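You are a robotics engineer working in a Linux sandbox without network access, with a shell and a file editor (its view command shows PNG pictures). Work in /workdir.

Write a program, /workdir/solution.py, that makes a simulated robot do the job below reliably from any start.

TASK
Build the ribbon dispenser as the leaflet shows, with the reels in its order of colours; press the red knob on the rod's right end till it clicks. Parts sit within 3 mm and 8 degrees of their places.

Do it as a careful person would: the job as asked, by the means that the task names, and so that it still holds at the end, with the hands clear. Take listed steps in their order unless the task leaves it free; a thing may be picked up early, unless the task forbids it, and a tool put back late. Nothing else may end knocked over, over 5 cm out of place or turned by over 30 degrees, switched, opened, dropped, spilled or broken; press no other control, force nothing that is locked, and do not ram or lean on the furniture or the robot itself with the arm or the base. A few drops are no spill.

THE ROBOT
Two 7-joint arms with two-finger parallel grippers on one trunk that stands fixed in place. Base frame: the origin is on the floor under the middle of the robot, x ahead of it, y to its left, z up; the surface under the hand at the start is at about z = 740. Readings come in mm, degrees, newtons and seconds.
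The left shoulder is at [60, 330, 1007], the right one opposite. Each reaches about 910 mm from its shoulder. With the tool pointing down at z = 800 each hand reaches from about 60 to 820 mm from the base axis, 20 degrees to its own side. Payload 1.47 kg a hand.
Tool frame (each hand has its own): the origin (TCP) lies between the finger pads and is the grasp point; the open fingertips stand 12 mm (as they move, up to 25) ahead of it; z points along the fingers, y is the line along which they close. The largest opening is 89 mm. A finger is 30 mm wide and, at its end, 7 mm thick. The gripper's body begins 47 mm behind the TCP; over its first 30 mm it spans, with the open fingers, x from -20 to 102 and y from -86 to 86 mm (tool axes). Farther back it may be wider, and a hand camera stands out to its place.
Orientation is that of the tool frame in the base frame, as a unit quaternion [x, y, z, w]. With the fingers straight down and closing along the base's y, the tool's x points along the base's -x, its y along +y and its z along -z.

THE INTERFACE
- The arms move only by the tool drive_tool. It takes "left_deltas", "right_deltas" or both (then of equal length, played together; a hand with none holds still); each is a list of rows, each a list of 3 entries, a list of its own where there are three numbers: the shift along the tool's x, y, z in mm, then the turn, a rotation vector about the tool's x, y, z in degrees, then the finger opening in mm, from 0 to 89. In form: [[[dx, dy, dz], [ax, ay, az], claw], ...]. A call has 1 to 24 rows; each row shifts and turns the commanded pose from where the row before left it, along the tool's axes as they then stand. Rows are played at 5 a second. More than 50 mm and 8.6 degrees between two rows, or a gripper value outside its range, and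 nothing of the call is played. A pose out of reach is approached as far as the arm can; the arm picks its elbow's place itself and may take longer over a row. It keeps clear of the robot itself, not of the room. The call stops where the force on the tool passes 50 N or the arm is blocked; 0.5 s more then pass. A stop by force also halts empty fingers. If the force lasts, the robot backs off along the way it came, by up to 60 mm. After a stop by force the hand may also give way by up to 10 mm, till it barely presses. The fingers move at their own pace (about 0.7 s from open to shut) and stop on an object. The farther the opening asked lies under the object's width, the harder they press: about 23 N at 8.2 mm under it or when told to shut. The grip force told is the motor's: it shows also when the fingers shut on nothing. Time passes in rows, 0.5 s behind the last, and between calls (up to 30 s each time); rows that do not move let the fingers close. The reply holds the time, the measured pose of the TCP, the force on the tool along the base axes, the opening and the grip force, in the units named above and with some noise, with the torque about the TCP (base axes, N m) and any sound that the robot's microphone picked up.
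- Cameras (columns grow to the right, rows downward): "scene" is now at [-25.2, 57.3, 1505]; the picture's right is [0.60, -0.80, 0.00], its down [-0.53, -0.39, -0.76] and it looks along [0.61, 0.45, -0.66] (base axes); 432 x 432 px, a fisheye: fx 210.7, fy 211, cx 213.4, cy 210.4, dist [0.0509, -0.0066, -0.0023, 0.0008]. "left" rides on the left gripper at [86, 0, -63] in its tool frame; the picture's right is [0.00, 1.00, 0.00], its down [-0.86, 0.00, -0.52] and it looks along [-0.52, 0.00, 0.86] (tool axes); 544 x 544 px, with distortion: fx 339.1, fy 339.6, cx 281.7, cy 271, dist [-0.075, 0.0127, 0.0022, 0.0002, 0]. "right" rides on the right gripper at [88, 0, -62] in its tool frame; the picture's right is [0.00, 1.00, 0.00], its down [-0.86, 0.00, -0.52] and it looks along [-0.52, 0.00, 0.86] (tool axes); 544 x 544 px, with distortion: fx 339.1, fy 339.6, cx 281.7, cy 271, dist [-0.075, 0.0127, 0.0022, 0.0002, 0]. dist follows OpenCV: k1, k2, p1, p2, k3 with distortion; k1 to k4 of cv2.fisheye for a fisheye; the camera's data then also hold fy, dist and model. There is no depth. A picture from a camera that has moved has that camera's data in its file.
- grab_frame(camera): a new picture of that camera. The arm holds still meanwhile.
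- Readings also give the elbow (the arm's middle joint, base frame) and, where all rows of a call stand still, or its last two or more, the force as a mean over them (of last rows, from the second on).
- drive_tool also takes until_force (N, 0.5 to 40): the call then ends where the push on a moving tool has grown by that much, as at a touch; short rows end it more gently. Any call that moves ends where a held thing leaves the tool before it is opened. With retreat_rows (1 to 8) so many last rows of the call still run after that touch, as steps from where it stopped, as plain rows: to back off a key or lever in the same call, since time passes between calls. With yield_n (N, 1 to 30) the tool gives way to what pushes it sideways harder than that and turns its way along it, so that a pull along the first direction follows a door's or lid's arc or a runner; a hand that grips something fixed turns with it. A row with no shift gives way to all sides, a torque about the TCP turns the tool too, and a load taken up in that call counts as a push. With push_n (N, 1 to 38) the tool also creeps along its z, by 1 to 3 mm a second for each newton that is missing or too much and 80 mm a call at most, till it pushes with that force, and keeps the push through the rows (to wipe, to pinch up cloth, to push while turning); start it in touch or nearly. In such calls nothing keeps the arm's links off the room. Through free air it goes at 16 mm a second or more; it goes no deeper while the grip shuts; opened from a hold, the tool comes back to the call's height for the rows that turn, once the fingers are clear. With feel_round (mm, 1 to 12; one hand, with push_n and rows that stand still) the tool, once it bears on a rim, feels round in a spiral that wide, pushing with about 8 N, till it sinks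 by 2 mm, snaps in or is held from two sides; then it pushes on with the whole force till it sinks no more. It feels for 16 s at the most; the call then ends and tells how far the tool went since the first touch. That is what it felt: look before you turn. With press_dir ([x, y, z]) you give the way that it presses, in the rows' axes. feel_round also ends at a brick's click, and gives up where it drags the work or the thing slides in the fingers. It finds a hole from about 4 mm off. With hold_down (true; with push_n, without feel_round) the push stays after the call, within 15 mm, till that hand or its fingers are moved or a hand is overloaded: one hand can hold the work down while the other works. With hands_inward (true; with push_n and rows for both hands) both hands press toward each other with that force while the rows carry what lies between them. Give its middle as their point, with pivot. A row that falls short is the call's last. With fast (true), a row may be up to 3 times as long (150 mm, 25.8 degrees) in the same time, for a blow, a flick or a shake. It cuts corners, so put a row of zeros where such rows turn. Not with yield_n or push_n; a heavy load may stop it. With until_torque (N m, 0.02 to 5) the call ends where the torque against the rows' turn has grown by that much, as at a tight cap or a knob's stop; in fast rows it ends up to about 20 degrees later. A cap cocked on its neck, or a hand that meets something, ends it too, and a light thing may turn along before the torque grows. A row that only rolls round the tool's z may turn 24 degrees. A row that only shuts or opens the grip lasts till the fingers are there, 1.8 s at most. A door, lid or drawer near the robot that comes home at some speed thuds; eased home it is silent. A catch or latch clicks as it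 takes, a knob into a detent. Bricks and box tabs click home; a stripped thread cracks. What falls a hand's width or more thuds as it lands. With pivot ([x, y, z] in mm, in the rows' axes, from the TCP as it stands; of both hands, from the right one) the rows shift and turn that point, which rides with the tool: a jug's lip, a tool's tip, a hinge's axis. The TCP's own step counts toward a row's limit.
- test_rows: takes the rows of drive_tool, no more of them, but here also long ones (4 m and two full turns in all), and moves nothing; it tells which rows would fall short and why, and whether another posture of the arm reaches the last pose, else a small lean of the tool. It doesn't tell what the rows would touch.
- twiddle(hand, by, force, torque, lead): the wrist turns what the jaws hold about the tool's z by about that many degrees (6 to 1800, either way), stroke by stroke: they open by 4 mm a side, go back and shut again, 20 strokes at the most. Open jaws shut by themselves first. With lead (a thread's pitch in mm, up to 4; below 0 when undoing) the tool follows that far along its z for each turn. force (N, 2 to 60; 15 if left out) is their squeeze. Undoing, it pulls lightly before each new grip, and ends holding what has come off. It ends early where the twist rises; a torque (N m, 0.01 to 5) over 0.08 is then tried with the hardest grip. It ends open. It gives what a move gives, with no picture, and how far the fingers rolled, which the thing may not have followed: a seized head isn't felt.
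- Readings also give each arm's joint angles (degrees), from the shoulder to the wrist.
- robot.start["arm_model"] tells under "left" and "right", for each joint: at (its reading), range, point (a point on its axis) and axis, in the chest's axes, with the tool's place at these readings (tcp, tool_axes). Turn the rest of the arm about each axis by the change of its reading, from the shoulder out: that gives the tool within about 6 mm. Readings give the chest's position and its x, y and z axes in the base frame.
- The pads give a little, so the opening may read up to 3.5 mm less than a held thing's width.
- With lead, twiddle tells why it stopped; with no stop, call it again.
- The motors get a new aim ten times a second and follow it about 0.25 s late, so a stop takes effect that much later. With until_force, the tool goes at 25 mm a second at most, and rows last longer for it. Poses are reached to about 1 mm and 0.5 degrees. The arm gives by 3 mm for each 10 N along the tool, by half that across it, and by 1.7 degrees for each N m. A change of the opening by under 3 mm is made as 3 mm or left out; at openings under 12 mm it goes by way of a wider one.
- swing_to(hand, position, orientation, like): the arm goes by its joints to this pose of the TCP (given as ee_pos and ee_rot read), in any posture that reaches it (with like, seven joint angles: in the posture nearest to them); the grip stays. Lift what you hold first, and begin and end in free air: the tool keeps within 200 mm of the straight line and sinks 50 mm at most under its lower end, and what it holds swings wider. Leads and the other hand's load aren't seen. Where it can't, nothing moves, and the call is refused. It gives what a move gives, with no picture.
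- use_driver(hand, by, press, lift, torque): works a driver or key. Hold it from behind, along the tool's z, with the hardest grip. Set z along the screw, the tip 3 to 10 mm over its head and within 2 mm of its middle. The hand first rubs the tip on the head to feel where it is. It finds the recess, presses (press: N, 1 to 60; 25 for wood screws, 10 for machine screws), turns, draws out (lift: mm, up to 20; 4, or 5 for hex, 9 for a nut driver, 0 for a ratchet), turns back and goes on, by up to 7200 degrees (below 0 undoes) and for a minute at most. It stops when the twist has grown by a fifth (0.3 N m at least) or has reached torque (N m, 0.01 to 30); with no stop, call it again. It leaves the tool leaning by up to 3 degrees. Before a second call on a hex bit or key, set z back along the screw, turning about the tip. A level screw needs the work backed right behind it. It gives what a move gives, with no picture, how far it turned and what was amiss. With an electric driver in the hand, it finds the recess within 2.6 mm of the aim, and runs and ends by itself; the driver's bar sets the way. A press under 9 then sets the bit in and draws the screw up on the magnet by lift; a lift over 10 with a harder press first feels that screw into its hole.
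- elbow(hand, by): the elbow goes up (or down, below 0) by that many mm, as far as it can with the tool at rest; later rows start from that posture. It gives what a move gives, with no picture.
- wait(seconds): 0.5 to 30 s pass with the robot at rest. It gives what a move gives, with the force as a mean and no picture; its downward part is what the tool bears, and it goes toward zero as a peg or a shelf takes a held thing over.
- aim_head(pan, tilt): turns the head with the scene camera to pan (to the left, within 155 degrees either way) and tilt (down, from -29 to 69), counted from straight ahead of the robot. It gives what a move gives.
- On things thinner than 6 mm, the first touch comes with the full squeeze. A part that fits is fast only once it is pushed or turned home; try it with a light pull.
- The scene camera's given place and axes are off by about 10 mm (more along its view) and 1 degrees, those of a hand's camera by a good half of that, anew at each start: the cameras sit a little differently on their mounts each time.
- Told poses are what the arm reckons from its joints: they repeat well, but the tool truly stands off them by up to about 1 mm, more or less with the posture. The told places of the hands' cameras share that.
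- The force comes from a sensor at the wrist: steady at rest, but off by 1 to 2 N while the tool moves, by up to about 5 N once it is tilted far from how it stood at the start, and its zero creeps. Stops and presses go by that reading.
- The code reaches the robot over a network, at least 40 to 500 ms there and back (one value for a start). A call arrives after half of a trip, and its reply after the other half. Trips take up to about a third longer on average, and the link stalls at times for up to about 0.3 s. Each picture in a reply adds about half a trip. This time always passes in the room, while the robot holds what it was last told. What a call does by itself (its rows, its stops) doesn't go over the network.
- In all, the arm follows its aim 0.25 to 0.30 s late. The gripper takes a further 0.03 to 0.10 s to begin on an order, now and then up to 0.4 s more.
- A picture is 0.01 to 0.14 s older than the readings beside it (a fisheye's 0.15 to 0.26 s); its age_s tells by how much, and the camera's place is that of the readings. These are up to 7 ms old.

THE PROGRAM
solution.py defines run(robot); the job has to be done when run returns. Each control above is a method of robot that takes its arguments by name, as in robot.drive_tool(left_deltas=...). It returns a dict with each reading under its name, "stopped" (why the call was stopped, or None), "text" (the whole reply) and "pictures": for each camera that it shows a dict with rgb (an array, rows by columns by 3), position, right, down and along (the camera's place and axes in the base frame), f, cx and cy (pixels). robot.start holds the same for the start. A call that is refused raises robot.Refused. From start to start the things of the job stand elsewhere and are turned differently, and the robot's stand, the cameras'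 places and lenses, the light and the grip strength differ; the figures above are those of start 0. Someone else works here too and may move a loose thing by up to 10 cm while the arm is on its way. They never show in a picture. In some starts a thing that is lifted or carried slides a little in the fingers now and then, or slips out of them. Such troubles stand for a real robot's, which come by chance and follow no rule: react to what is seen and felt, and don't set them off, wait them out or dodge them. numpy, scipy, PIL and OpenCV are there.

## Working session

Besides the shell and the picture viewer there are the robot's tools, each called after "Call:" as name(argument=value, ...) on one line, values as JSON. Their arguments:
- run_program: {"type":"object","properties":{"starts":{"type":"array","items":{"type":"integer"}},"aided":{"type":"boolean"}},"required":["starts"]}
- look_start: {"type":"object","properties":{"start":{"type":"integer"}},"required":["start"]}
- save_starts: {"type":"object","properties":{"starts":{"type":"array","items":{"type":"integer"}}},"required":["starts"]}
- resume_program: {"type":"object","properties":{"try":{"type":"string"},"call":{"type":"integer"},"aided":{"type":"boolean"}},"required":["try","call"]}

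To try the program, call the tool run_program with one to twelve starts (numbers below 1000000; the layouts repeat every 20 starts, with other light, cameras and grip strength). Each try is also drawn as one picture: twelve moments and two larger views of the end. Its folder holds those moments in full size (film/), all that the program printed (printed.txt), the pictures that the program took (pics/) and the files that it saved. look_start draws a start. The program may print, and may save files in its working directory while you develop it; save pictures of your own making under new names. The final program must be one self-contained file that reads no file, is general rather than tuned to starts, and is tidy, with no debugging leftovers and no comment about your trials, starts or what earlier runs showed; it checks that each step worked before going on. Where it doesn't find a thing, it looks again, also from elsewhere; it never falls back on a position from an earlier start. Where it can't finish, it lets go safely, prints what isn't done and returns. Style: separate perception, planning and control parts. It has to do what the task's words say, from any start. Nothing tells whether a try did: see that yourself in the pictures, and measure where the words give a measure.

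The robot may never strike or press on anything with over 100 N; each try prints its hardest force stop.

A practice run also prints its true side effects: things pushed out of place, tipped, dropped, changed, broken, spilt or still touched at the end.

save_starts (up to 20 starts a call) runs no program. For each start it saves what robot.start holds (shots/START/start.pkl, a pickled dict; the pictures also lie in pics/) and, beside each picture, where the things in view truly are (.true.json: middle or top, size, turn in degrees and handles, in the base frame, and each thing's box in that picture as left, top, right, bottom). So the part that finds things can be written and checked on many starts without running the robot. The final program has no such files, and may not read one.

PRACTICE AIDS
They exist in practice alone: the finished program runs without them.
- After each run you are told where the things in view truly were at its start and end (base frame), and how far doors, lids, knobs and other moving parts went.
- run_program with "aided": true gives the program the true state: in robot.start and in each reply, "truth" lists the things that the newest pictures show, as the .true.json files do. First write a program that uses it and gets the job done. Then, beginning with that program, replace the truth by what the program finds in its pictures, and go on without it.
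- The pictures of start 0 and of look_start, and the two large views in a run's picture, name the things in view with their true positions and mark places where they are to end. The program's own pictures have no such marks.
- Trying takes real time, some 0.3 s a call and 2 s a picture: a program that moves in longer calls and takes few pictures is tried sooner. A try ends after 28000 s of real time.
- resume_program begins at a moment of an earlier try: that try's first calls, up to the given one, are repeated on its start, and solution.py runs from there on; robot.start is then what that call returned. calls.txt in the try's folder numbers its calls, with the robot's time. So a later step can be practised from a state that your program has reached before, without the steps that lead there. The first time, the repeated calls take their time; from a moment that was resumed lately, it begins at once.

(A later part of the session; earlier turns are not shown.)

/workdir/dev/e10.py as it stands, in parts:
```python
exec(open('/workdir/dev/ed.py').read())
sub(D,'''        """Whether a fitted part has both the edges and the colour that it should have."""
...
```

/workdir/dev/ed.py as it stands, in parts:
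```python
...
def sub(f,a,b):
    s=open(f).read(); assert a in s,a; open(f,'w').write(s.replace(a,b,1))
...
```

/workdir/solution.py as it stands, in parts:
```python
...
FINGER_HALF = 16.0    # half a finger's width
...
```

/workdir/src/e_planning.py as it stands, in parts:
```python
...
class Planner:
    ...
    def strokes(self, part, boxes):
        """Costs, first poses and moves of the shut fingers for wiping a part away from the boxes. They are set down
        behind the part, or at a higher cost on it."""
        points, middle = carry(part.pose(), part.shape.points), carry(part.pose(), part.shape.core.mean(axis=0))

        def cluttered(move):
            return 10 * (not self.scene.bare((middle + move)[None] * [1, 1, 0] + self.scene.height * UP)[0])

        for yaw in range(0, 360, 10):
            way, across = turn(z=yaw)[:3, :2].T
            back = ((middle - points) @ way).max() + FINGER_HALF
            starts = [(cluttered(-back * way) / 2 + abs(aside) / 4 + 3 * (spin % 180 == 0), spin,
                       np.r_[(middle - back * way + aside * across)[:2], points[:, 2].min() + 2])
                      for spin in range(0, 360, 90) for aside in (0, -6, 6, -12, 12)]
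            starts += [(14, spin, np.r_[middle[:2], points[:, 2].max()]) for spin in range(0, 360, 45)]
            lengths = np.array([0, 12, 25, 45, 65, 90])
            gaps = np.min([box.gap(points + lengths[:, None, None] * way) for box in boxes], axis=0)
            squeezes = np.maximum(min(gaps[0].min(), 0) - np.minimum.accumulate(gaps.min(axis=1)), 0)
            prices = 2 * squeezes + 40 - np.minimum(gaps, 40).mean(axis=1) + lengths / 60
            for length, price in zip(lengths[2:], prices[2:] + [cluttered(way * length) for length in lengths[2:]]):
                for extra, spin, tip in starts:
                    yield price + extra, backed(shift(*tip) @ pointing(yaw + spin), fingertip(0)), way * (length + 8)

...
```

```bash
cd /workdir && cat src/f*.py; sed -n 1,330p src/g*.py
```

```text
# ---------------------------------------------------------------------------
# Control: driving the arms
# ---------------------------------------------------------------------------

class Slipped(Exception):
    """What a hand held is no longer between its fingers."""

    def __init__(self, hand):
        super().__init__(f"something slipped from the {hand} hand")
        self.hand = hand


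class Arms:
    """Drives the hands by poses in the base frame, and keeps count of what they were last told."""

    def __init__(self, robot):
        self.robot, self.reading = robot, robot.start
        self.aim = {hand: self.pose(hand) for hand in HANDS}
        self.claw = {hand: self.width(hand) for hand in HANDS}
        self.holding = {}       # for each hand that holds something, how wide that is
        self.snaps = 0          # how many snaps and clicks have been heard

    def pose(self, hand):
        pose = shift(*self.reading[hand + "_ee_pos"])
        pose[:3, :3] = Rotation.from_quat(self.reading[hand + "_ee_rot"]).as_matrix()
        return pose

    def width(self, hand):
        return float(self.reading[hand + "_gripper_width"])

    def force(self, hand):
        return np.array(self.reading.get(hand + "_mean force", self.reading[hand + "_force"]), float)

    def wound(self, hand):
        """The winding of the pose aimed at, on the side of the stops where the last joint is."""
        wound, joint = winding(hand, self.aim[hand]), self.reading[hand + "_joint angles"][6] + 180
        return wound + 360 * np.round((joint - wound) / 360)

    def rows(self, hand, leg):
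        steps = [untwist(inverse(a) @ b) for a, b in zip(leg, leg[1:])]
        return {hand + "_deltas": [[step[:3].tolist(), step[3:].tolist(), float(self.claw[hand])] for step in steps]}

    def can_play(self, hand, poses):
        """Asks the robot whether the poses are in reach."""
        leg = [self.aim[hand]] + poses[::-int(np.ceil(len(poses) / 24))][::-1]
        return "fall short" not in self.robot.test_rows(**self.rows(hand, leg))["text"]

    def elbow_off(self, hand):
        """How far an elbow has strayed from the highest place that it could take."""
        return high_elbow(hand, self.aim[hand]) - self.reading[hand + "_elbow"]

    def raise_elbow(self, hand):
        if np.linalg.norm(self.elbow_off(hand)) > 70:
            self.reading = self.robot.elbow(hand=hand, by=float(np.clip(self.elbow_off(hand)[2] + 10, 10, 400)))
            self.check_holds()

    def awry(self, hand):
        """Whether an arm has got into a posture that leaves it little room: wrist turned over, or elbow down."""
        return abs(self.reading[hand + "_joint angles"][4]) > 110 or np.linalg.norm(self.elbow_off(hand)) > 200

    def swing(self, hand, pose):
        """Goes by the joints to a pose, in the arm's usual posture, if the robot finds a way."""
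        like = [-SIDE[hand] * bearing(hand, pose), 0, 0, 110, 0, 60, winding(hand, pose) - 180]
        with contextlib.suppress(self.robot.Refused):
            self.reading = self.robot.swing_to(hand=hand, position=pose[:3, 3].tolist(), like=np.array(like).tolist(),
                                               orientation=Rotation.from_matrix(pose[:3, :3]).as_quat().tolist())
            self.aim[hand] = self.pose(hand)
            self.check_holds()

    def drive(self, legs, **options):
        """One call, in which each hand that is named goes from pose to pose."""
        for hand, leg in legs.items():
            options.update(self.rows(hand, leg))
            self.aim[hand] = leg[-1]
        self.reading = self.robot.drive_tool(**options)
        heard = [line for line in self.reading["text"].lower().splitlines() if "heard" in line]
        self.snaps += any("snap" in line or "click" in line for line in heard)
        for hand in HANDS:
            if hand not in legs and self.reading["stopped"] and apart(self.aim[hand], self.pose(hand))[0] > 1.2:
                self.aim[hand] = self.pose(hand)

    def play(self, hand, poses, **options):
        """Plays the poses as rows, and lets the readings correct the aim. Returns what was amiss, or None."""
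        for first in range(0, len(poses), 24):
            leg = [self.aim[hand]] + poses[first:first + 24]
            self.drive({hand: leg}, **options)
            if self.reading["stopped"]:
                passed = [blend(a, b, share) for a, b in zip(leg, leg[1:]) for share in np.linspace(0, 1, 21)]
                self.aim[hand] = min(passed, key=lambda pose: sum(apart(pose, self.pose(hand))))
                break
        self.check_holds()
        distance, angle = apart(self.aim[hand], self.pose(hand))
        if np.linalg.norm(self.force(hand)) > 7:
            return self.reading["stopped"] or "the hand bears on something"
        if distance > 4 or angle > 2:
            self.aim[hand] = self.pose(hand)
            return self.reading["stopped"] or "the pose is out of reach"
        self.aim[hand] = blend(self.aim[hand], self.pose(hand), 0.7)
        return self.reading["stopped"]

    def check_holds(self):
        for hand, width in self.holding.items():
            if self.width(hand) < width - 3.5:
                del self.holding[hand]
                raise Slipped(hand)

    def glide(self, hand, goals, step=25.0, **options):
        """Goes straight through the goals."""
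        return self.play(hand, track(hand, self.aim[hand], self.wound(hand), goals, step), **options)

    def feel(self, hand, *goals, force=4.0, step=5.0):
        """Goes slowly through the goals, till the hand meets something."""
        return self.glide(hand, goals, step, until_force=force)

    def squeeze(self):
        """Presses the hands toward each other, ever harder till something snaps, and parts them again."""
        snaps, between = self.snaps, self.pose("left")[:3, 3] - self.pose("right")[:3, 3]
        for force in (10, 15, 20, 25, 30, 36):
            self.drive({hand: [self.aim[hand]] * 7 for hand in HANDS}, push_n=force, hands_inward=True,
                       pivot=(between / 2 @ self.pose("right")[:3, :3]).tolist())
            if self.snaps > snaps:
                break
        spans = np.r_[np.linspace(0, 0.7 * force + 8, 9), 0.7 * force + 8]
        self.drive({hand: [shift(*SIDE[hand] * span * unit(between)) @ self.aim[hand] for span in spans]
                    for hand in HANDS})
        self.aim = {hand: self.pose(hand) for hand in HANDS}

    def trim(self, hand, goal, back, within=0.35, point=(0, 0, 0)):
        """Lines a point of the tool up with the goal, each time coming from the side that back points to."""
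        for _ in range(4):
            miss = carry(goal, point) - carry(self.pose(hand), point)
            if np.linalg.norm(np.cross(miss, unit(back))) < within and apart(goal, self.pose(hand))[1] < within + 0.2:
                return
            if self.play(hand, [shift(*back) @ goal, goal], until_force=10):
                return

    def wiggle(self, hand, way, steps):
        """Moves by some steps along the way, swaying a little so that nothing that is drawn out stays jammed."""
        start = self.aim[hand]
        sway = [0.5, 0.5, -0.5, -0.5] * steps
        poses = [shift(*way * (i + 1) / steps) @ start @ shift(sway[i], sway[i]) for i in range(steps)]
        return self.play(hand, poses + [shift(*way) @ start] * 4)

    def set_claw(self, hand, opening):
        self.claw[hand] = opening
        self.holding.pop(hand, None)
        self.play(hand, [self.aim[hand]] * 3)

    def grip(self, hand, width):
        """Shuts the fingers. Tells whether they hold something of this width."""
        self.set_claw(hand, 0)
        if -4 < self.width(hand) - width < 2.5:
            self.holding[hand] = self.width(hand)
        return hand in self.holding

    def picture(self, hand):
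        return self.robot.grab_frame(camera=hand)["pictures"][hand]


# ---------------------------------------------------------------------------
# The job
# ---------------------------------------------------------------------------

ATTEMPTS = 5
MISHAPS = 25
ASIDES = (0, 0, -25, 25, 0)                     # by how much a look is turned aside from try to try
HOVER = 70.0                                    # how far back a hand stops to look before it grips
TOOL_SLACK = (0.5, 0.5, 0.5, 0.12, 0.12, 0.12)  # how far a tool may stand off its reading
SURVEY = [("left", (520, 230), 440, 12, 17), ("right", (520, -120), 440, -3, 17),
          ("left", (680, 260), 440, 15, 30), ("right", (680, -60), 400, 0, 30),
          ("left", (600, 520), 440, 25, 25), ("right", (450, -260), 300, -70, 15),
          ("left", (450, 330), 330, 60, 15), ("right", (450, 20), 320, -25, 15),
          ("right", (450, -200), 330, -40, 15), ("left", (480, 100), 280, 35, 25)]
PLATES = (("cheek", 5), ("cheek", 0), ("divider", 1), ("divider", 2), ("divider", 3), ("divider", 4))
ON_BOARD = {"reel": (1.5, 0.7, 0.5, 0, 2, 2), "divider": (0.5, 0.5, 0.5, 0.7, 2, 1),
            "cheek": (0.5, 0.5, 0.5, 0.7, 2, 1), "rod": (3, 0.7, 0.7, 0, 0.4, 0.4),
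            "knob": (3, 0.7, 0.7, 0, 2, 2), "bar": (2, 0.7, 0.7, 0, 0.4, 0.4)}
# From a part's place on the board: where it waits to be gauged, from how far to the side it is watched there, the
# height from which it is lowered, and the shifts by which it is tried till it goes in.
PLATE_APPROACH = ((0, 0, 46), 70, 12.5, ((0, 0), (0, -0.7), (0, 0.7), (0.6, 0), (-0.6, 0), (0, -1.4), (0, 1.4),
                                         (0.7, 0.7), (-0.7, -0.7), (0.7, -0.7), (-0.7, 0.7)))
APPROACH = {"cheek": PLATE_APPROACH, "divider": PLATE_APPROACH,
            "reel": ((0, 0, 51), 0, 45, ((0, 0), (1.2, 0), (-1.2, 0), (2.4, 0), (-2.4, 0))),
            "bar": ((0, -22, 45), 88, 13, ((0, 0), (0, -0.7), (0, 0.7), (0, -1.4), (0, 1.4)))}
OFFSETS = ((0, 0), (0, 0), (1.2, 0), (-1.2, 0), (0, 1.2), (0, -1.2))    # by which the rod and the knob are tried
# What it costs if this hand places a kind of part, and what handing a part on costs.
HANDEDNESS = {"cheek": {"right": 0, "left": 15}, "divider": {"right": 0, "left": 15}, "reel": {"left": 0, "right": 15},
              "rod": {"left": 0}, "knob": {"right": 0}, "bar": {"left": 0, "right": 0}}
HANDING_ON = 28
BOARD_FRONT = Box([-92, -45, BOARD_TOP], [92, 0, BOARD_TOP]).lattice(15.0)
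# Shut fingers behind the rod's head and behind the knob.
BACKSTOP = holds((-ROD_HALF - FINGER_HALF, 0, 0), (14,), 0, (0,))[0][1]
PUSHER = holds((KNOB_HALF + FINGER_HALF, 0, 0), (14,), 0, (180,))[0][1]


class Trouble(Exception):
    """Something that the robot can't put right."""


class Stuck(Trouble):
    """A hand finds no way to a pose."""

    def __init__(self, hand):
        super().__init__(f"the {hand} hand can't get to where it is needed")
        self.hand = hand


class Lost(Exception):
    """A part is not where it ought to be, or can't be got there as it is held."""

    def __init__(self, part):
        super().__init__(f"the {part.kind} is astray")
        self.part = part


class Job:
    def __init__(self, robot):
        self.arms, self.scene = Arms(robot), Scene()
        self.planner = Planner(self.scene, self.arms)
        self.tools, self.latest, self.hold = {}, {}, {}
        self.order, self.site, self.clicked, self.shoves = None, None, False, 0

    @property
    def board(self):
        return self.scene.the("board")

    # Moving and looking

    def travel(self, hand, goal, opening, anyhow=False):
        """Takes a hand to the goal if the way is clear and in reach, or else anyhow. Tells whether it got there."""
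        poses, short = self.planner.route(hand, goal, opening)
        if not poses or not anyhow and (short > 0 or not self.arms.can_play(hand, poses)):
            return False
        self.arms.claw[hand] = opening
        amiss = self.arms.play(hand, poses + poses[-1:])
        if amiss:
            self.arms.glide(hand, [raised(self.arms.aim[hand], 30)])
        self.arms.raise_elbow(hand)
        return not amiss

    def get_to(self, hand, goal, opening):
        """The same, but the other hand makes room if it has to."""
        if self.travel(hand, goal, opening):
            return True
        self.retire(OTHER[hand], goal)
        return self.travel(hand, goal, opening, anyhow=True)

    def move(self, hand, goal, opening=None):
        """The same, and if need be by way of its place of rest."""
        for attempt in range(3):
            if self.get_to(hand, goal, self.arms.claw[hand] if opening is None else opening):
                return
            if attempt < 2:
                self.retire(hand)
        raise Stuck(hand)

    def retire(self, hand, *others):
        """Takes a hand out of the way of the other, and of these poses that it is to go to."""
        arms, rest = self.arms, self.planner.rest(hand, [self.arms.aim[OTHER[hand]], *others])
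        arms.play(hand, self.planner.route(hand, rest, arms.claw[hand])[0])
        arms.raise_elbow(hand)
        if arms.awry(hand):
            arms.glide(hand, [raised(arms.aim[hand], rest[2, 3] + 30 - arms.aim[hand][2, 3])])
            if arms.aim[hand][2, 3] > rest[2, 3] - 30:
                arms.swing(hand, raised(rest, 30))

    def stand(self):
        """The chains of links that lead to the tools as they now stand."""
        for hand in HANDS:
            if hand not in self.tools or sum(apart(self.tools[hand][0].pose, self.arms.pose(hand))) > 0.4:
                self.tools[hand] = [Link(self.arms.pose(hand)), Link(np.eye(4), TOOL_SLACK)]
        return dict(self.tools)

    def look(self, *hands):
        openings = {hand: self.arms.width(hand) for hand in HANDS}
        for hand in hands:
            self.latest[hand] = View(self.arms.picture(hand), hand, self.scene.mounts[hand], self.scene.lenses[hand],
                                     self.stand(), openings)
        return [self.latest[hand] for hand in hands]

    def watch(self, hand, points, yaw, pitch, distance=260):
        """Looks at the points, toward about this yaw."""
        wishes = [(abs(a) / 15 + abs(b) / 10 + c / 30, distance + c, yaw + a, pitch + b)
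                  for a in range(-45, 46, 15) for b in (-20, -10, 0, 8) for c in (0, 30, 60, 100)]
        for tool in itertools.islice(self.planner.vantages(hand, self.latest[hand], points, wishes), 15):
            if self.travel(hand, tool, OPEN):
                break
        return self.look(hand)

    def watch_board(self, hand, points, yaw, pitch):
        """The same, with the points and the yaw given in the board's frame."""
        return self.watch(hand, carry(self.board.pose(), points), yaw + yaw_of(self.board.pose()), pitch)

    def look_round(self, spot):
        """Looks at a spot on the table from four sides."""
        spot = np.r_[spot[:2], self.scene.height]
        points, views = spot + Box([-60, -60, 0], [60, 60, 0]).lattice(30.0), []
        for hand in HANDS:
            self.retire(OTHER[hand])
            for side in (130, 55):
                views += self.watch(hand, points, bearing(hand, shift(*spot)) + SIDE[hand] * side, 28, 280)
        return views

    def look_over(self, aside=(0, 0), hands=HANDS):
        """Looks over the whole table."""
        views = []
        for hand, spot, *where in SURVEY:
            if hand in hands:
                self.get_to(hand, looking_at([*np.add(spot, aside), self.scene.height], *where), OPEN)
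                views += self.look(hand)
        return views

    def survey(self):
        """Finds the cameras' places, the things, and the order of the colours; if need be from other places."""
        for aside in ((0, 0), (35, -45), (-30, 45)):
            missing = self.scene.take_stock(self.look_over(aside))
            self.order = None if missing else self.scene.read_order()
            if self.order:
                return
        raise Trouble(f"the {missing} is not to be seen" if missing else "the leaflet can't be read")

    def search(self, carrier):
        """Looks over the table for the board or a holder that is no longer where it was. Tells whether it is found."""
        spot, views = carrier.pose()[:3, 3], []
        free = [hand for hand in HANDS if not self.planner.held_by(hand)]
        hand = max(free, key=lambda hand: SIDE[hand] * spot[1])
        self.retire(OTHER[hand])
        for side in (0, 70, -70, None):
            if side is None:
                views += self.look_over(hands=free)
            else:
                toward = bearing(hand, shift(*spot)) + SIDE[hand] * 25
                self.get_to(hand, looking_at(spot + [0, side, 0], 380, toward, 18), OPEN)
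                views += self.look(hand)
            if self.scene.find(views, carrier.kind):
                if self.scene.follow(self.scene.best_views(views, carrier, 3), carrier):
                    return True
        if carrier is self.board:
            raise Trouble("the board is not to be seen")
        return False

    def recover(self, part):
        """Finds a thing that has fallen or is not where it was thought to be. If it is still held, it is set down."""
        scene = self.scene
        if part.parent in HANDS:
            self.set_down(part.parent)
        spot = last_seen = carry(part.pose(), part.shape.middle)
        part.put(scene.table, shift(*spot[:2]) @ turn(z=yaw_of(part.pose())), ON_TABLE)
        if part is self.board:
            return self.search(part)
        for attempt in range(4):
            views = self.look_round(spot)
            self.check_carriers(views, spot)
            if scene.seek(views, part, spot, 60):
                return
            if attempt % 2 == 0:
                scene.seek(views + self.look_over((30 * attempt, 0)), part, last_seen, 220)
            spot = carry(part.pose(), part.shape.middle)
        raise Trouble(f"the {part.kind} is not to be seen")

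    def check_carriers(self, views, spot):
        """Makes sure of where the board and the holders near a spot stand."""
        for carrier in self.scene.all_of("board", *SEATS):
            near = carrier.shape.hull.at(carrier.pose()).gap(np.r_[spot[:2], self.scene.height]) < 50
            if near and not self.scene.follow(self.scene.best_views(views, carrier, 2), carrier):
                self.search(carrier)

    # Taking and putting

    def take(self, hand, part, choose):
        """Grips a thing and lifts it. choose gives the grip, the turn of the thing and the hold on it."""
        arms = self.arms
        for attempt in range(ATTEMPTS):
            grip, way, hold = choose()
            if grip is None:
                raise Trouble(f"the {part.kind} lies where it can't be gripped")
            tool = part.pose() @ way @ hold
            if self.reach(hand, part, way @ hold, grip.opening, wary=attempt % 2 == 0):
                start, unladen = arms.aim[hand], arms.force(hand)[2]
                if arms.grip(hand, grip.width):
                    seat = part.parent, part.link.pose, part.link.spread
                    part.put(hand, inverse(hold), grip.play)
                    self.hold[hand] = hold
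                    if self.draw_out(hand, unladen - grip.weight):
                        if part is not self.board:
                            arms.glide(hand, [raised(arms.aim[hand], 16)], step=8)
                        self.planner.balked.clear()
                        return grip
                    arms.glide(hand, [start], step=3)
                    part.put(*seat)
                arms.set_claw(hand, grip.opening)
                arms.glide(hand, [backed(arms.aim[hand], 50)])
            if attempt or part.parent is self.scene.table:
                self.planner.balked.append(tool)
        raise Lost(part)

    def reach(self, hand, part, hold, opening, wary):
        """Brings the open fingers to a hold on a thing, looking on the way whether it stays. Tells whether it got
        there. If it is not wary, it goes on also where the fingers keep it from seeing the thing."""
        arms, scene = self.arms, self.scene
        carrier = part if part is self.board else part.parent
        seated = carrier in scene.things
        tool = part.pose(self.stand()) @ hold
        try:
            self.move(hand, backed(tool, HOVER), OPEN)
        except Stuck:
            return False
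        for back, leeway in ((self.planner.standoff(part, hold, opening), 12), (3, 5), (0, 3)):
            views, planned, first = self.look(*(HANDS if part.in_hand() else [hand])), tool, back > 3
            if seated and not scene.follow(views, carrier) and first:
                if self.search(carrier):
                    return False
                raise Lost(part)
            if part.in_hand() and first:
                scene.swung(views, part)
            if scene.sees(views, part):
                if part.kind == "knob" and first:
                    scene.tell_bore(self.latest[hand], part)
                tool = part.pose(self.stand()) @ hold
            elif first and not part.in_hand():
                raise Lost(part)
            elif first or wary:
                break
            if np.dot(apart(tool, planned), (1, 0.4)) > leeway:
                break
            arms.claw[hand] = opening
            if back:
                blocked = arms.feel(hand, backed(tool, back), step=10)
            else:
                arms.trim(hand, tool, -3 * tool[:3, 2], within=0.5)
                blocked = arms.feel(hand, tool)
                if not blocked:
                    return True
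            if blocked:
                break
        arms.glide(hand, [backed(planned, HOVER)])
        return False

    def hand_on(self, giver, opening, part, handovers):
        """Passes a part to the other hand, which takes it as it is needed for its place."""
        arms, taker, grip = self.arms, OTHER[giver], GRIPS[part.kind]
        for attempt, rank in enumerate((0, 0, 1, 2, 3, 4)):
            meetings = self.planner.meetings(giver, opening, part, handovers)
            if len(meetings) <= rank:
                break
            tool, way, hold = meetings[rank]
            self.retire(taker)
            if not (self.get_to(giver, tool, 0)
                    and self.travel(taker, backed(tool @ part.link.pose @ way @ hold, HOVER), OPEN)
                    and self.reach(taker, part, way @ hold, grip.opening, wary=attempt < 2)):
                continue
            if arms.grip(taker, grip.width):
                part.put(taker, inverse(hold), grip.play)
                self.hold[taker] = hold
                arms.set_claw(giver, opening)
                arms.glide(giver, [backed(arms.aim[giver], 60)], step=12)
                return self.retire(giver)
            arms.set_claw(taker, grip.opening)
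            arms.glide(taker, [backed(arms.aim[taker], HOVER)])
        raise Lost(part)

    def shove(self, part):
        """Wipes a part that lies too near to something into the open."""
        arms, (hand, start, move) = self.arms, self.planner.shove(part)
        self.move(hand, raised(start, 25), 0)
        arms.feel(hand, raised(start, -20), force=2.5, step=4)
        arms.glide(hand, [arms.aim[hand], shift(*move) @ arms.aim[hand]], step=5, push_n=3)
        arms.glide(hand, [raised(arms.aim[hand], 40)], step=10)
        part.put(part.parent, shift(*0.7 * move) @ part.link.pose, LOOSE)
        self.shoves += 1

    def draw_out(self, hand, least_force):
        """Lifts a gripped thing. Stops and says so if it is too heavy, because its holder comes along."""
        for rise in (8, 14):
            self.arms.wiggle(hand, rise * UP, 6)
            if self.arms.force(hand)[2] < least_force - 0.45:
                return False
        return True

    def let_go(self, hand, part, parent, pose, spread):
        self.arms.set_claw(hand, GRIPS[part.kind].release)
        part.put(parent, pose, spread)
        self.arms.glide(hand, [backed(self.arms.aim[hand], 50)], step=12)

    def set_down(self, hand):
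        """Lays what a hand still holds on bare table, and lifts the hand from where the thing has left it."""
        arms, part = self.arms, self.planner.held_by(hand)
```

```bash
cd /workdir && sed -n 331,700p src/g*.py; cat dev/sab.py
```

```text
        if arms.holding.pop(hand, None):
            self.retire(OTHER[hand])
            self.get_to(hand, raised(self.planner.clear_spot(hand), 30), 0)
            arms.feel(hand, raised(arms.aim[hand], self.scene.height + 10 - arms.aim[hand][2, 3]), force=3, step=4)
            arms.set_claw(hand, min(arms.width(hand) + 12, OPEN))
        part.put(self.scene.table, inverse(self.scene.table.pose()) @ part.pose(self.stand()), LOOSE)
        arms.glide(hand, [backed(arms.aim[hand], 50)], step=12)

    def gauge(self, hand, part, points, yaw):
        """Measures board and held part with both cameras, the free one looking from about this side. Returns what turns
        a wished pose of the part on the board into the tool's pose, or None if they were not both seen."""
        views = self.watch_board(OTHER[hand], points, yaw, 55) + self.look(hand)
        if not self.scene.follow(views, self.board):
            self.search(self.board)
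            return None
        if not self.scene.gauge(views, part):
            return None
        self.scene.settle(views, [self.board, part] + self.scene.load(self.board), ((2, 2),))
        tools = views[0].tools
        tail = inverse(part.pose(tools)) @ tools[hand][0].pose
        return lambda pose: self.board.pose() @ pose @ tail

    def bring(self, hand, part, waiting, points, yaw):
        """Holds a part at a pose on the board and gauges it there, with these points of the board in view."""
        for aside in ASIDES:
            tool = self.board.pose() @ waiting @ inverse(part.link.pose)
            if apart(tool, self.arms.aim[hand])[0] > 15:
                self.move(hand, raised(tool, 18))
            self.arms.feel(hand, tool)
            tool_for = self.gauge(hand, part, points, yaw + aside)
            if tool_for and apart(tool_for(waiting), self.arms.aim[hand])[0] < 15:
                return tool_for
        raise Lost(part)

    def confirm(self, hand, part):
        """Makes sure that a part is seen where it was put."""
        views, place = self.look(hand), part.link.mean
        for yaw in (70, 110, None):
            if not self.scene.follow(views, self.board):
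                self.search(self.board)
            elif self.scene.sees(views, part) and self.in_place(part, place):
                return
            if yaw:
                self.retire(OTHER[hand])
                views = self.watch_board(hand, carry(place, part.shape.core), yaw, 35)
        raise Lost(part)

    def in_place(self, part, place):
        """Whether a part is within 3 mm and 8 degrees of a place. Along the rod, the plates keep a reel near enough;
        and till the click, rod and knob may stand out a little."""
        along = 5 if part.kind == "reel" else 14 if part.kind in ("rod", "knob") and not self.clicked else 3
        for way in GRIPS[part.kind].ways:
            miss = untwist(inverse(self.board.pose() @ place @ way) @ part.pose())
            if np.linalg.norm(miss[:3] / [along, 3, 3]) < 1 and np.linalg.norm(miss[3:]) < 8:
                return True
        return False

    def done(self, part, place):
        """Whether a part is on the board at this place. One that has fallen into it counts."""
        if part.parent is self.scene.table and self.in_place(part, place):
            part.put(self.board, inverse(self.board.pose()) @ part.pose(), ON_BOARD[part.kind])
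        return part.parent is self.board and apart(part.link.pose, place)[0] < PITCH / 2

    def board_stays(self, hand, before):
        """Tells from a new picture whether the board still stands where it did."""
        return self.scene.follow(self.look(hand), self.board) and apart(before, self.board.pose())[0] < 3.5

    def set_board(self):
        """Turns the board's front to the robot, at a site that leaves room for both hands."""
        board, grip, planner = self.board, GRIPS["board"], self.planner
        if self.site is not None and sum(apart(self.site, board.pose())) < 20:
            return
        site = self.site = planner.site()
        if sum(apart(site, board.pose())) < 1:
            return
        body, boxes = hand_skin(grip.opening), planner.fixtures([board])
        hand, hold = min(((hand, hold) for hand in HANDS for _, hold in grip.holds), key=lambda option: sum(
            planner.best_way(option[0], pose, grip.ways, option[1], body, boxes)[0] for pose in (board.pose(), site)))
        self.take(hand, board, lambda: (grip, np.eye(4), hold))
        self.move(hand, raised(site, 20) @ hold)
        self.arms.feel(hand, raised(site, -4) @ hold, force=4, step=4)
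        self.let_go(hand, board, self.scene.table, inverse(self.scene.table.pose()) @ site, ON_TABLE)
        self.move(hand, backed(site @ hold, HOVER + 30), OPEN)
        if not self.scene.follow(self.look(hand), board):
            self.search(board)

    def fetch(self, part, place):
        """Gets a part into a hand, by way of the other if need be. Returns the hand, and the place as it suits that."""
        planner, hands = self.planner, HANDEDNESS[part.kind]
        for hand in filter(self.arms.awry, HANDS):
            self.retire(hand)
        if part.parent.kind in SEATS:
            self.scene.reseat(part.parent)

        @functools.cache
        def handovers(taker):
            return planner.handovers(taker, part, place) if taker in hands and part.kind != "knob" else []

        def grasp(hand, direct, bound=HOPELESS):
            if direct:
                return planner.direct(hand, part, place, bound)
            return planner.rescue(hand, part, handovers(OTHER[hand]), bound)

        plans = sorted([(price, hand, True) for hand, price in hands.items()]
                       + [(HANDING_ON + hands.get(OTHER[hand], 40) / 5, hand, False) for hand in HANDS])
        least, (extra, hand, direct) = HOPELESS, plans[0]
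        for price, *how in plans:
            if price < least:
                cost, grip, _, _ = grasp(*how, least - price)
                if grip:
                    least, extra, (hand, direct) = price + cost, price, how
        if least - extra > CRAMPED and part.parent is self.scene.table and self.shoves < 5:
            self.shove(part)
            raise Lost(part)
        self.shoves = 0
        grip = self.take(hand, part, lambda: grasp(hand, direct)[1:])
        if not direct:
            self.hand_on(hand, grip.release, part, handovers(OTHER[hand]))
            hand = OTHER[hand]
        return hand, place @ planner.place_way(hand, part, place, self.hold[hand])[1]

    def lower_in(self, part, place):
        """Takes a part and lowers it into its place on the board."""
        waiting, side, gate, offsets = APPROACH[part.kind]
        hand, place = self.fetch(part, place)
        waiting = shift(*waiting) @ place
        points = np.vstack([carry(waiting, part.shape.core[:60]), carry(place, part.shape.core[:20])])
        for aside in ASIDES:
            tool_for = self.bring(hand, part, waiting, points, 90 + side * SIDE[hand] + aside)
            before = self.board.pose()
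            tools = [tool_for(shift(x + self.leaning(part, place), y) @ place) for x, y in offsets]
            self.arms.feel(hand, tool_for(waiting))
            if self.peck(hand, tools, gate) and self.board_stays(OTHER[hand], before):
                self.let_go(hand, part, self.board, place, ON_BOARD[part.kind])
                return self.confirm(OTHER[hand], part)
            self.arms.glide(hand, [raised(self.arms.aim[hand], gate), raised(tool_for(waiting), 20)], step=8)
        raise Lost(part)

    def peck(self, hand, tools, gate):
        """Comes gently down to each of these poses in turn, from the gate's height. Tells whether one was reached."""
        for tool in tools:
            self.arms.feel(hand, raised(tool, gate), raised(tool, -3), step=3.5)
            short = self.arms.pose(hand)[2, 3] - tool[2, 3]
            if short < 2 or short > gate:
                return short < 2
        return False

    def leaning(self, part, place):
        """How far along the board the tops of the plates on both sides of a reel's place lean."""
        tops = [carry(plate.link.pose, [0, 0, 50])[0] - place[0, 3] for plate in self.scene.load(self.board)
                if plate.kind in ("cheek", "divider") and abs(plate.link.pose[0, 3] - place[0, 3]) < PITCH]
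        return np.clip(np.mean(tops), -1.2, 1.2) if part.kind == "reel" else 0.0

    # The steps of the leaflet

    def set_plates(self):
        """Sets the cheeks, then the dividers. While the board's middle is free, it can be put back if it was moved."""
        for kind, slot in PLATES:
            if not any(self.done(part, SLOTS[slot]) for part in self.scene.all_of(kind)):
                if len(self.scene.load(self.board)) < 3:
                    self.set_board()
                spare = [part for part in self.scene.all_of(kind) if part.parent is not self.board]
                self.lower_in(min(spare, key=lambda part: (part.parent is not self.scene.table, part.pose()[0, 3])),
                              SLOTS[slot])

    def set_reels(self):
        for reel, bay in zip(self.order, BAYS):
            if not self.done(reel, bay):
                self.lower_in(reel, bay)

    def thread_rod(self):
        """Pushes the rod in from the left while the other hand watches that the board stays."""
        arms, rod = self.arms, self.scene.the("rod")
        if self.done(rod, ROD_PLACE):
            return
        self.inspect()
        place, shaft = self.fetch(rod, ROD_PLACE)[1], ROD_HALF - ROD_NECK
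        waiting = shift(-shaft - 12) @ place
        points = carry(waiting, np.linspace(0, 100, 30)[:, None] * [1, 0, 0] + [0, 0, 5])
        for y, z in OFFSETS:
            tool_for, target = self.bring("left", rod, waiting, points, 90), shift(0, y, z) @ place
            tip, along = carry(rod.link.pose, [ROD_HALF, 0, 0]), self.board.pose()[:3, 0]
            arms.feel("left", tool_for(waiting))
            arms.trim("left", tool_for(shift(-shaft - 3) @ target), -3 * along, 0.5, tip)
            self.watch_board("right", BOARD_FRONT, 90, 50)
            if self.push_rod([tool_for(shift(-out) @ target) for out in (163, 132, 101, 70, 39, 8, 0)]):
                out = (tool_for(target) - arms.pose("left"))[:3, 3] @ along
                self.let_go("left", rod, self.board, shift(-out) @ place, ON_BOARD["rod"])
                return self.confirm("right", rod)
            arms.glide("left", [tool_for(waiting)], step=8)
        raise Lost(rod)

    def push_rod(self, strokes):
        """Goes from pose to pose, each a plate farther. Tells whether the rod went in and not the board along."""
        self.scene.follow(self.look("right"), self.board)
        start = self.board.pose()
        for tool in strokes[:-1]:
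            self.arms.feel("left", tool, step=6)
            if not self.board_stays("right", start) or apart(tool, self.arms.pose("left"))[0] > 3:
                return False
        for _ in range(3):
            self.arms.feel("left", strokes[-1], force=3, step=3)
            if apart(strokes[-1], self.arms.pose("left"))[0] < 2.5:
                break
        return True

    def set_knob(self):
        """Slides the knob over the rod's tip, while the other hand's shut fingers back the rod's head."""
        arms, rod, knob = self.arms, self.scene.the("rod"), self.scene.the("knob")
        if self.done(knob, KNOB_PLACE):
            return
        place = self.fetch(knob, KNOB_PLACE)[1]
        waiting = shift(50, 0, 10) @ place
        points = carry(waiting, circle(-KNOB_HALF - 1, 8)[::4])
        for y, z in OFFSETS:
            tool_for = self.bring("right", knob, waiting, points, 30)
            tip = carry(rod.link.pose, [ROD_HALF, 0, 0])
            target = shift(0, y + tip[1] - place[1, 3], z + tip[2] - place[2, 3]) @ place
            arms.feel("right", tool_for(shift(24) @ target))
            self.close_in("left", ROD_PLACE @ BACKSTOP)
            arms.trim("right", tool_for(shift(18) @ target), 3 * self.board.pose()[:3, 0], 0.6)
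            arms.feel("right", tool_for(shift(2.5) @ target), force=6, step=2)
            if apart(tool_for(target), arms.pose("right"))[0] < 6:
                arms.set_claw("right", GRIPS["knob"].release)
                knob.put(self.board, shift(2) @ place, ON_BOARD["knob"])
                arms.glide("right", [tool_for(shift(32) @ place)], step=10)
                return
            arms.glide("right", [tool_for(shift(30) @ target)], step=5)
            self.draw_back("left")
        raise Lost(knob)

    def close_in(self, hand, pose):
        """Brings the shut fingers from outside to a pose at the board's end."""
        tool, outside = (self.board.pose() @ shift(-SIDE[hand] * out) @ pose for out in (0, 12))
        if sum(apart(outside, self.arms.aim[hand])) > 30:
            self.move(hand, raised(outside, 45), 0)
        self.arms.set_claw(hand, 0)
        self.arms.feel(hand, outside, tool, force=6, step=4)

    def draw_back(self, hand):
        outside = shift(*-SIDE[hand] * 10 * self.board.pose()[:3, 0]) @ self.arms.aim[hand]
        self.arms.glide(hand, [outside, raised(outside, 50)], step=12)

    def press_knob(self):
        """Presses the knob home between the shut fingers of both hands, till it clicks."""
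        knob = self.scene.the("knob")
        for _ in range(3):
            if self.clicked:
                return
            snaps = self.arms.snaps
            self.close_in("left", ROD_PLACE @ BACKSTOP)
            self.close_in("right", shift(2) @ KNOB_PLACE @ PUSHER)
            self.arms.squeeze()
            self.clicked = self.arms.snaps > snaps
            for hand in HANDS:
                self.draw_back(hand)
            knob.put(self.board, KNOB_PLACE, ON_BOARD["knob"])
            self.watch_board("right", carry(KNOB_PLACE, knob.shape.core), 110, 35)
            self.confirm("right", knob)
        if not self.clicked:
            raise Trouble("the knob does not click")

    def set_bar(self):
        if not self.done(self.scene.the("bar"), BAR_PLACE):
            self.lower_in(self.scene.the("bar"), BAR_PLACE)

    def inspect(self):
        """Looks at the dispenser from both sides, and makes sure that each part is in its place."""
        scene, views, parts = self.scene, [], self.scene.load(self.board)
        for hand in HANDS:
            self.retire(OTHER[hand])
            views += self.watch_board(hand, BOARD_FRONT + 30 * UP, 90 + SIDE[hand] * 35, 40)
        if not scene.follow(views, self.board):
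            self.search(self.board)
        for part in parts:
            place = min(ALL_PLACES[part.kind], key=lambda place: apart(place, part.link.pose)[0])
            if not self.in_place(part, place) or part.colour and not scene.has_its_colour(views, part):
                if self.clicked and part.kind != "bar":
                    raise Trouble(f"a {part.kind} is not in its place")
                raise Lost(part)

    # The whole

    def build(self):
        """Goes through the steps. After a mishap the lost thing is sought, and what is left is taken up again."""
        self.survey()
        lost = None
        for _ in range(MISHAPS):
            try:
                if lost:
                    self.recover(lost)
                for step in (self.set_plates, self.set_reels, self.thread_rod, self.set_knob, self.press_knob,
                             self.set_bar, self.inspect):
                    step()
                return
            except (Slipped, Stuck) as mishap:
                lost, reason = self.planner.held_by(mishap.hand) or self.planner.held_by(OTHER[mishap.hand]), mishap
            except Lost as mishap:
                lost, reason = mishap.part, mishap
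        raise Trouble(f"too much has gone wrong, and now {reason}")

    def leave(self):
        """Sets down what the hands still hold, and takes them out of the way."""
        for step, hands in ((self.set_down, filter(self.planner.held_by, HANDS)), (self.retire, HANDS)):
            for hand in hands:
                with contextlib.suppress(Slipped, self.arms.robot.Refused):
                    step(hand)

    def undone(self):
        """Words for what is not yet on the board."""
        if not self.order:
            return ["everything"]
        wanted = {kind: len(places) for kind, places in ALL_PLACES.items()}
        for part in self.scene.load(self.board):
            wanted[part.kind] -= 1
        words = [f"{count} x {kind}" for kind, count in wanted.items() if count]
        return words if self.clicked else words + ["the knob's click"]


def run(robot):
    job = Job(robot)
    try:
        job.build()
    except Exception as trouble:
        print(f"Stopped: {trouble}. Not done: {', '.join(job.undone()) or 'nothing else'}.")
    job.leave()
MISHAPS = 40
SAB = dict(rng=np.random.default_rng(int(time.time() * 1000) % 2**32), left=None, part=None, done=set(), p=0.35)
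def _sab_drive(s, **kw):
    j = DEV['job']; cut = False
    for h in list(j.arms.holding):
        part = j.planner.held_by(h); key = h + '_deltas'
        if part is None or key not in kw or part.kind == 'board': continue
        if part not in SAB['done']:
            SAB['done'].add(part); SAB['part'] = part
            SAB['left'] = int(SAB['rng'].uniform(16, 46)) if SAB['rng'].random() < SAB['p'] else None
        if SAB['left'] is not None and SAB['part'] is part and 'until_force' not in kw:
            rows, k = kw[key], SAB['left']
            if k < min(len(rows), 19):
                w = min(j.arms.holding[h] + 10, 89); z = [0, 0, 0]
                kw[key] = rows[:k] + [[a, b, w] for a, b, _ in rows[k:k + 2]] + [[z, z, w], [z, z, 0], [z, z, 0]]
                SAB['left'] = None; cut = True
            else: SAB['left'] = max(k - len(rows), 0)
    out = Rec.__getattr__(s, 'drive_tool')(**kw)
    if cut:
        out = Rec.__getattr__(s, 'wait')(seconds=0.8); out['stopped'] = 'dev drop'; log('DROP', SAB['part'].kind)
    return out
Rec.drive_tool = _sab_drive
```

```bash
cd /workdir && python3 - <<'E'
exec(open('/workdir/dev/ed.py').read())
sub(E,"back = ((middle - points) @ way).max() + FINGER_HALF\n","back = ((middle - points) @ way).max() + FINGER_HALF + 3\n")
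E
grep -n "back = ((middle" src/e_planning.py; cp -r src src_v8; cat src/z_dev.py; cat dev/build.py; python3 dev/build.py final && wc solution.py
```

```text
339:            back = ((middle - points) @ way).max() + FINGER_HALF + 3


# ======================= development only =======================
import pickle, time, base64, zlib, traceback, os
np.set_printoptions(precision=2, suppress=True, linewidth=200)
DEV = dict(calls=0, log=[], job=None, snaps=[], truth=None, t0=time.time())
def log(*a):
    j = DEV['job']
    DEV['log'].append('[%d %.0f] ' % (DEV['calls'], j.arms.reading['t'] if j else 0) + ' '.join(str(x) for x in a))
def state_of(job):
    S = job.scene; L = lambda l: (l.pose, l.mean, l.spread)
    par = lambda t: t.parent if t.parent in HANDS else -1 if t.parent is S.table else S.things.index(t.parent)
    return dict(things=[(t.kind, par(t), L(t.link), t.colour) for t in S.things], mounts={h: L(S.mounts[h]) for h in HANDS},
                lenses={h: S.lenses[h].error for h in HANDS}, table=L(S.table.link), leaflets=S.leaflets,
                order=[S.things.index(r) for r in job.order] if job.order else None, aim=dict(job.arms.aim), claw=dict(job.arms.claw), holding=dict(job.arms.holding),
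                extra={k: copy.deepcopy(v) for k, v in vars(job).items() if k not in ('arms', 'scene', 'planner', 'tools', 'latest', 'order')},
                reading={k: v for k, v in job.arms.reading.items() if k not in ('pictures', 'truth', 'arm_model')})
def restore(job, st):
    S = job.scene
    def setl(l, v): l.pose, l.mean, l.spread = v
    S.things = [Thing(k, None, np.eye(4), (0,) * 6) for k, *_ in st['things']]
    for t, (k, p, l, c) in zip(S.things, st['things']):
        t.parent = p if p in HANDS else S.table if p == -1 else S.things[p]; setl(t.link, l); t.colour = c
    for h in HANDS: setl(S.mounts[h], st['mounts'][h]); S.lenses[h].error = st['lenses'][h]
    setl(S.table.link, st['table']); S.leaflets = st['leaflets']
    job.order = [S.things[i] for i in st['order']] if st['order'] else None
    job.arms.aim, job.arms.claw = dict(st['aim']), dict(st['claw'])
    vars(job).update(st['extra']); job.arms.holding = dict(st.get('holding', {}))
class Rec:
    def __init__(s, robot): s.r = robot; s.start = robot.start; s.Refused = robot.Refused
    def __getattr__(s, name):
        def call(**kw):
            DEV['calls'] += 1
            out = getattr(s.r, name)(**kw)
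            if out.get('truth'): DEV['truth'] = out['truth']
            DEV['last'] = out
            return out
        return call
def _wrap(cls, name, after=None, before=None):
    f = getattr(cls, name)
    def g(self, *a, **k):
        if before: before(self, *a, **k)
        out = f(self, *a, **k)
        if after: after(self, out, *a, **k)
        return out
    setattr(cls, name, g)
KNOWN = ('t:', 'left', 'right', 'chest', 'head pan')
def _played(A, out, hand, poses, **o):
    if not poses: return
    e = untwist(inverse(poses[-1]) @ A.pose(hand)); e[:3] = A.pose(hand)[:3, 3] - poses[-1][:3, 3]
    extra = [l for l in A.reading['text'].split('\n') if not l.startswith(KNOWN) and not l.startswith('stopped')]
    log(' ', hand[0], len(poses), o or '', 'p', A.pose(hand)[:3, 3].round(1), 'e', e.round(1), 'F', A.force(hand), 'w', A.width(hand), 'STOP ' + out[:70] if out else '', *extra)
_wrap(Arms, 'play', _played)
def _driven(A, out, legs, **o):
    if len(legs) > 1: log('  both', o.get('push_n'), *[x for h in HANDS for x in (A.pose(h)[:3, 3].round(1), A.force(h))], A.reading['stopped'], 'snaps', A.snaps)
_wrap(Arms, 'drive', _driven)
_wrap(Arms, 'can_play', lambda A, out, h, p: out or log('cannot', h, p[-1][:3, 3].round(), DEV['last']['text'][:150]))
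_re = Arms.raise_elbow
def _relb(A, h):
    n, e = DEV['calls'], A.reading[h + '_elbow']; _re(A, h)
    if 0 and DEV['calls'] > n: log('  elbow', h, np.round(e), np.round(A.reading[h + '_elbow']), np.round(A.reading[h + '_joint angles']), (A.pose(h) - A.aim[h])[:3, 3].round(1))
Arms.raise_elbow = _relb
_ch = Arms.check_holds
def _chk(A):
    try: _ch(A)
    except Slipped as e:
        log('SLIPPED', e.hand, A.pose(e.hand)[:3, 3].round(), A.reading['stopped']); raise
Arms.check_holds = _chk
def _looked(job, out, *hands):
    n = DEV['calls'] - len(hands)
    for v in out: n += 1; v.n = n
    DEV['snaps'].append(dict(call=DEV['calls'], state=state_of(job), truth=DEV['truth'], views=[dict(n=v.n, hand=v.hand, pic={k: x for k, x in v.picture.items() if k != 'rgb'}, openings=v.openings, tools={h: [l.pose for l in c] for h, c in v.tools.items()}) for v in out]))
_wrap(Job, 'look', _looked)
def _ns(views): return [v.n for v in views]
def _pp(p): return '%s yaw %.1f' % (p[:3, 3].round(1), yaw_of(p))
_wrap(Scene, 'follow', lambda S, out, views, c: log('follow', _ns(views), c.kind, out, _pp(c.pose()), 'moved', c.link.strayed()[[0, 1, 5]], 'agree %.2f' % agreement(traces_of(views, [c] + S.load(c), S.things)), 'slack', *[views[0].tools[v.hand][1].strayed() for v in views]))
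_wrap(Scene, 'gauge', lambda S, out, views, p: log('gauge', _ns(views), p.kind, out, untwist(DEV['job'].hold[p.parent] @ p.link.pose), 'agree', *['%.2f' % agreement(traces_of([v], [p], S.things)) for v in views]))
_wrap(Scene, 'sees', lambda S, out, views, p: log('sees', _ns(views), p.kind, out, p.link.strayed(), 'agree %.2f' % agreement(traces_of(views, [p], S.things))))
_wrap(Scene, 'find', lambda S, out, views, k: log('find', k, out, _pp(S.the(k).pose()) if out else ''))
_wrap(Scene, 'tell_bore', lambda S, out, v, k: log('bore', v.n, k.link.pose[:3, 0].round(1)))
_wrap(Scene, 'seek', lambda S, out, views, p, *a: log('seek', _ns(views), p.kind, p.colour, out, carry(p.pose(), p.shape.middle).round(1), 'x', p.pose()[:3, 0].round(2), 'z', p.pose()[:3, 2].round(2), 'agree %.2f' % agreement(traces_of(views[:4], [p], S.things)), 'truth', *[np.round(t['centre']) for t in DEV['truth'] or [] if p.kind in t['name'].split()[-1] and np.linalg.norm(np.array(t['centre']) - carry(p.pose(), p.shape.middle)) < 25]))
_wrap(Planner, 'shove', lambda P, out, p: log('shove', out[0], 'from', out[1][:3, 3].round(), 'by', out[2].round(), 'heading %.0f' % heading(out[1])))
_wrap(Planner, 'site', lambda P, out, *a: log('site', _pp(out)))
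for _n in ('direct', 'rescue'): _wrap(Planner, _n, lambda P, out, h, p, *a, _n=_n: out[1] and log('grasp', h, p.kind, _n, 'cost %.1f' % out[0], 'tilt %.0f' % tilt(p.pose() @ out[2] @ out[3]), 'w', out[1].width, out[1].opening, 'hold', untwist(out[3] @ inverse(FINGERS_DOWN)).round()))
_wrap(Scene, 'swung', lambda S, out, v, p: log('swung', untwist(p.link.pose @ DEV['job'].hold[p.parent]).round(1)))
_wrap(Arms, 'swing', lambda A, out, h, p: log('SWING', h, np.round(A.reading[h + '_joint angles'])))
_bld = Job.build
def _build(j):
    try: _bld(j)
    except Trouble: raise
    except Exception: print(traceback.format_exc()[-700:]); raise
Job.build = _build
_wrap(Planner, 'route', lambda P, out, h, *a: out[1] and np.isfinite(out[1]) and log('route', h, 'short', out[1]))
def _step(name):
    def before(job, *a, **k):
        log('==', name, *[x.kind for x in a if isinstance(x, Thing)], 'real %.0f cpu %.0f' % (time.time() - DEV['t0'], time.process_time()))
        DEV.setdefault('marks', {})[DEV['calls']] = (name, state_of(job))
    if hasattr(Job, name): _wrap(Job, name, before=before)
for _n in ('hand_on', 'leave', 'fetch', 'search', 'inspect', 'recover', 'set_down', 'shove'): _step(_n)
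_init = Job.__init__
def _new(job, robot):
    _init(job, robot); DEV['job'] = job
    if RESUME:
        DEV['calls'], st = pickle.loads(zlib.decompress(base64.b64decode(RESUME)))
        restore(job, st); job.arms.reading = st['reading']
        for h in HANDS: job.latest[h] = View(dict(st['pics'][h], rgb=np.zeros((544, 544, 3), np.uint8)), h, job.scene.mounts[h], job.scene.lenses[h], {g: [Link()] for g in HANDS}, {})
        job.survey = lambda: None; job.set_board = lambda *a: None
Job.__init__ = _new
_run = run
def run(robot):
    try: _run(Rec(robot))
    except Exception: print(traceback.format_exc()[-900:])
    finally:
        log('end real %.0f cpu %.0f' % (time.time() - DEV['t0'], time.process_time()))
        DEV.setdefault('marks', {})[DEV['calls']] = ('end', state_of(DEV['job']))
        open('log.txt', 'w').write('\n'.join(DEV['log']) + '\n')
        pickle.dump(dict(snaps=DEV['snaps'], marks=DEV['marks']), open('snaps.pkl', 'wb'))
        print(DEV['log'][-1])
"""build.py [final] | [RUN CALL] [extra.py]"""
import sys,glob,pickle,zlib,base64
a=sys.argv[1:]
src=''.join(open(f).read() for f in sorted(glob.glob('/workdir/src/[a-y]_*.py')))
if a[:1]!=['final']:
    extra=open(a.pop()).read() if a and a[-1].endswith('.py') else ''
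    res=None
    if a:
        d=pickle.load(open(glob.glob(f'/workdir/runs/{a[0]}*/snaps.pkl')[0],'rb')); st=d['marks'][int(a[1])][1]
        st['pics']={v['hand']:v['pic'] for s in d['snaps'] for v in s['views']}
        res=base64.b64encode(zlib.compress(pickle.dumps((int(a[1]),st)))).decode()
    src+='\nRESUME=%r\n'%res+open('/workdir/src/z_dev.py').read()+'\n'+extra
open('/workdir/solution.py','w').write(src)
compile(src,'s','exec')
  2561  15450 127934 solution.py
```

```bash
cd /workdir && python3 dev/build.py dev/sab.py
```

```text
(no output)
```

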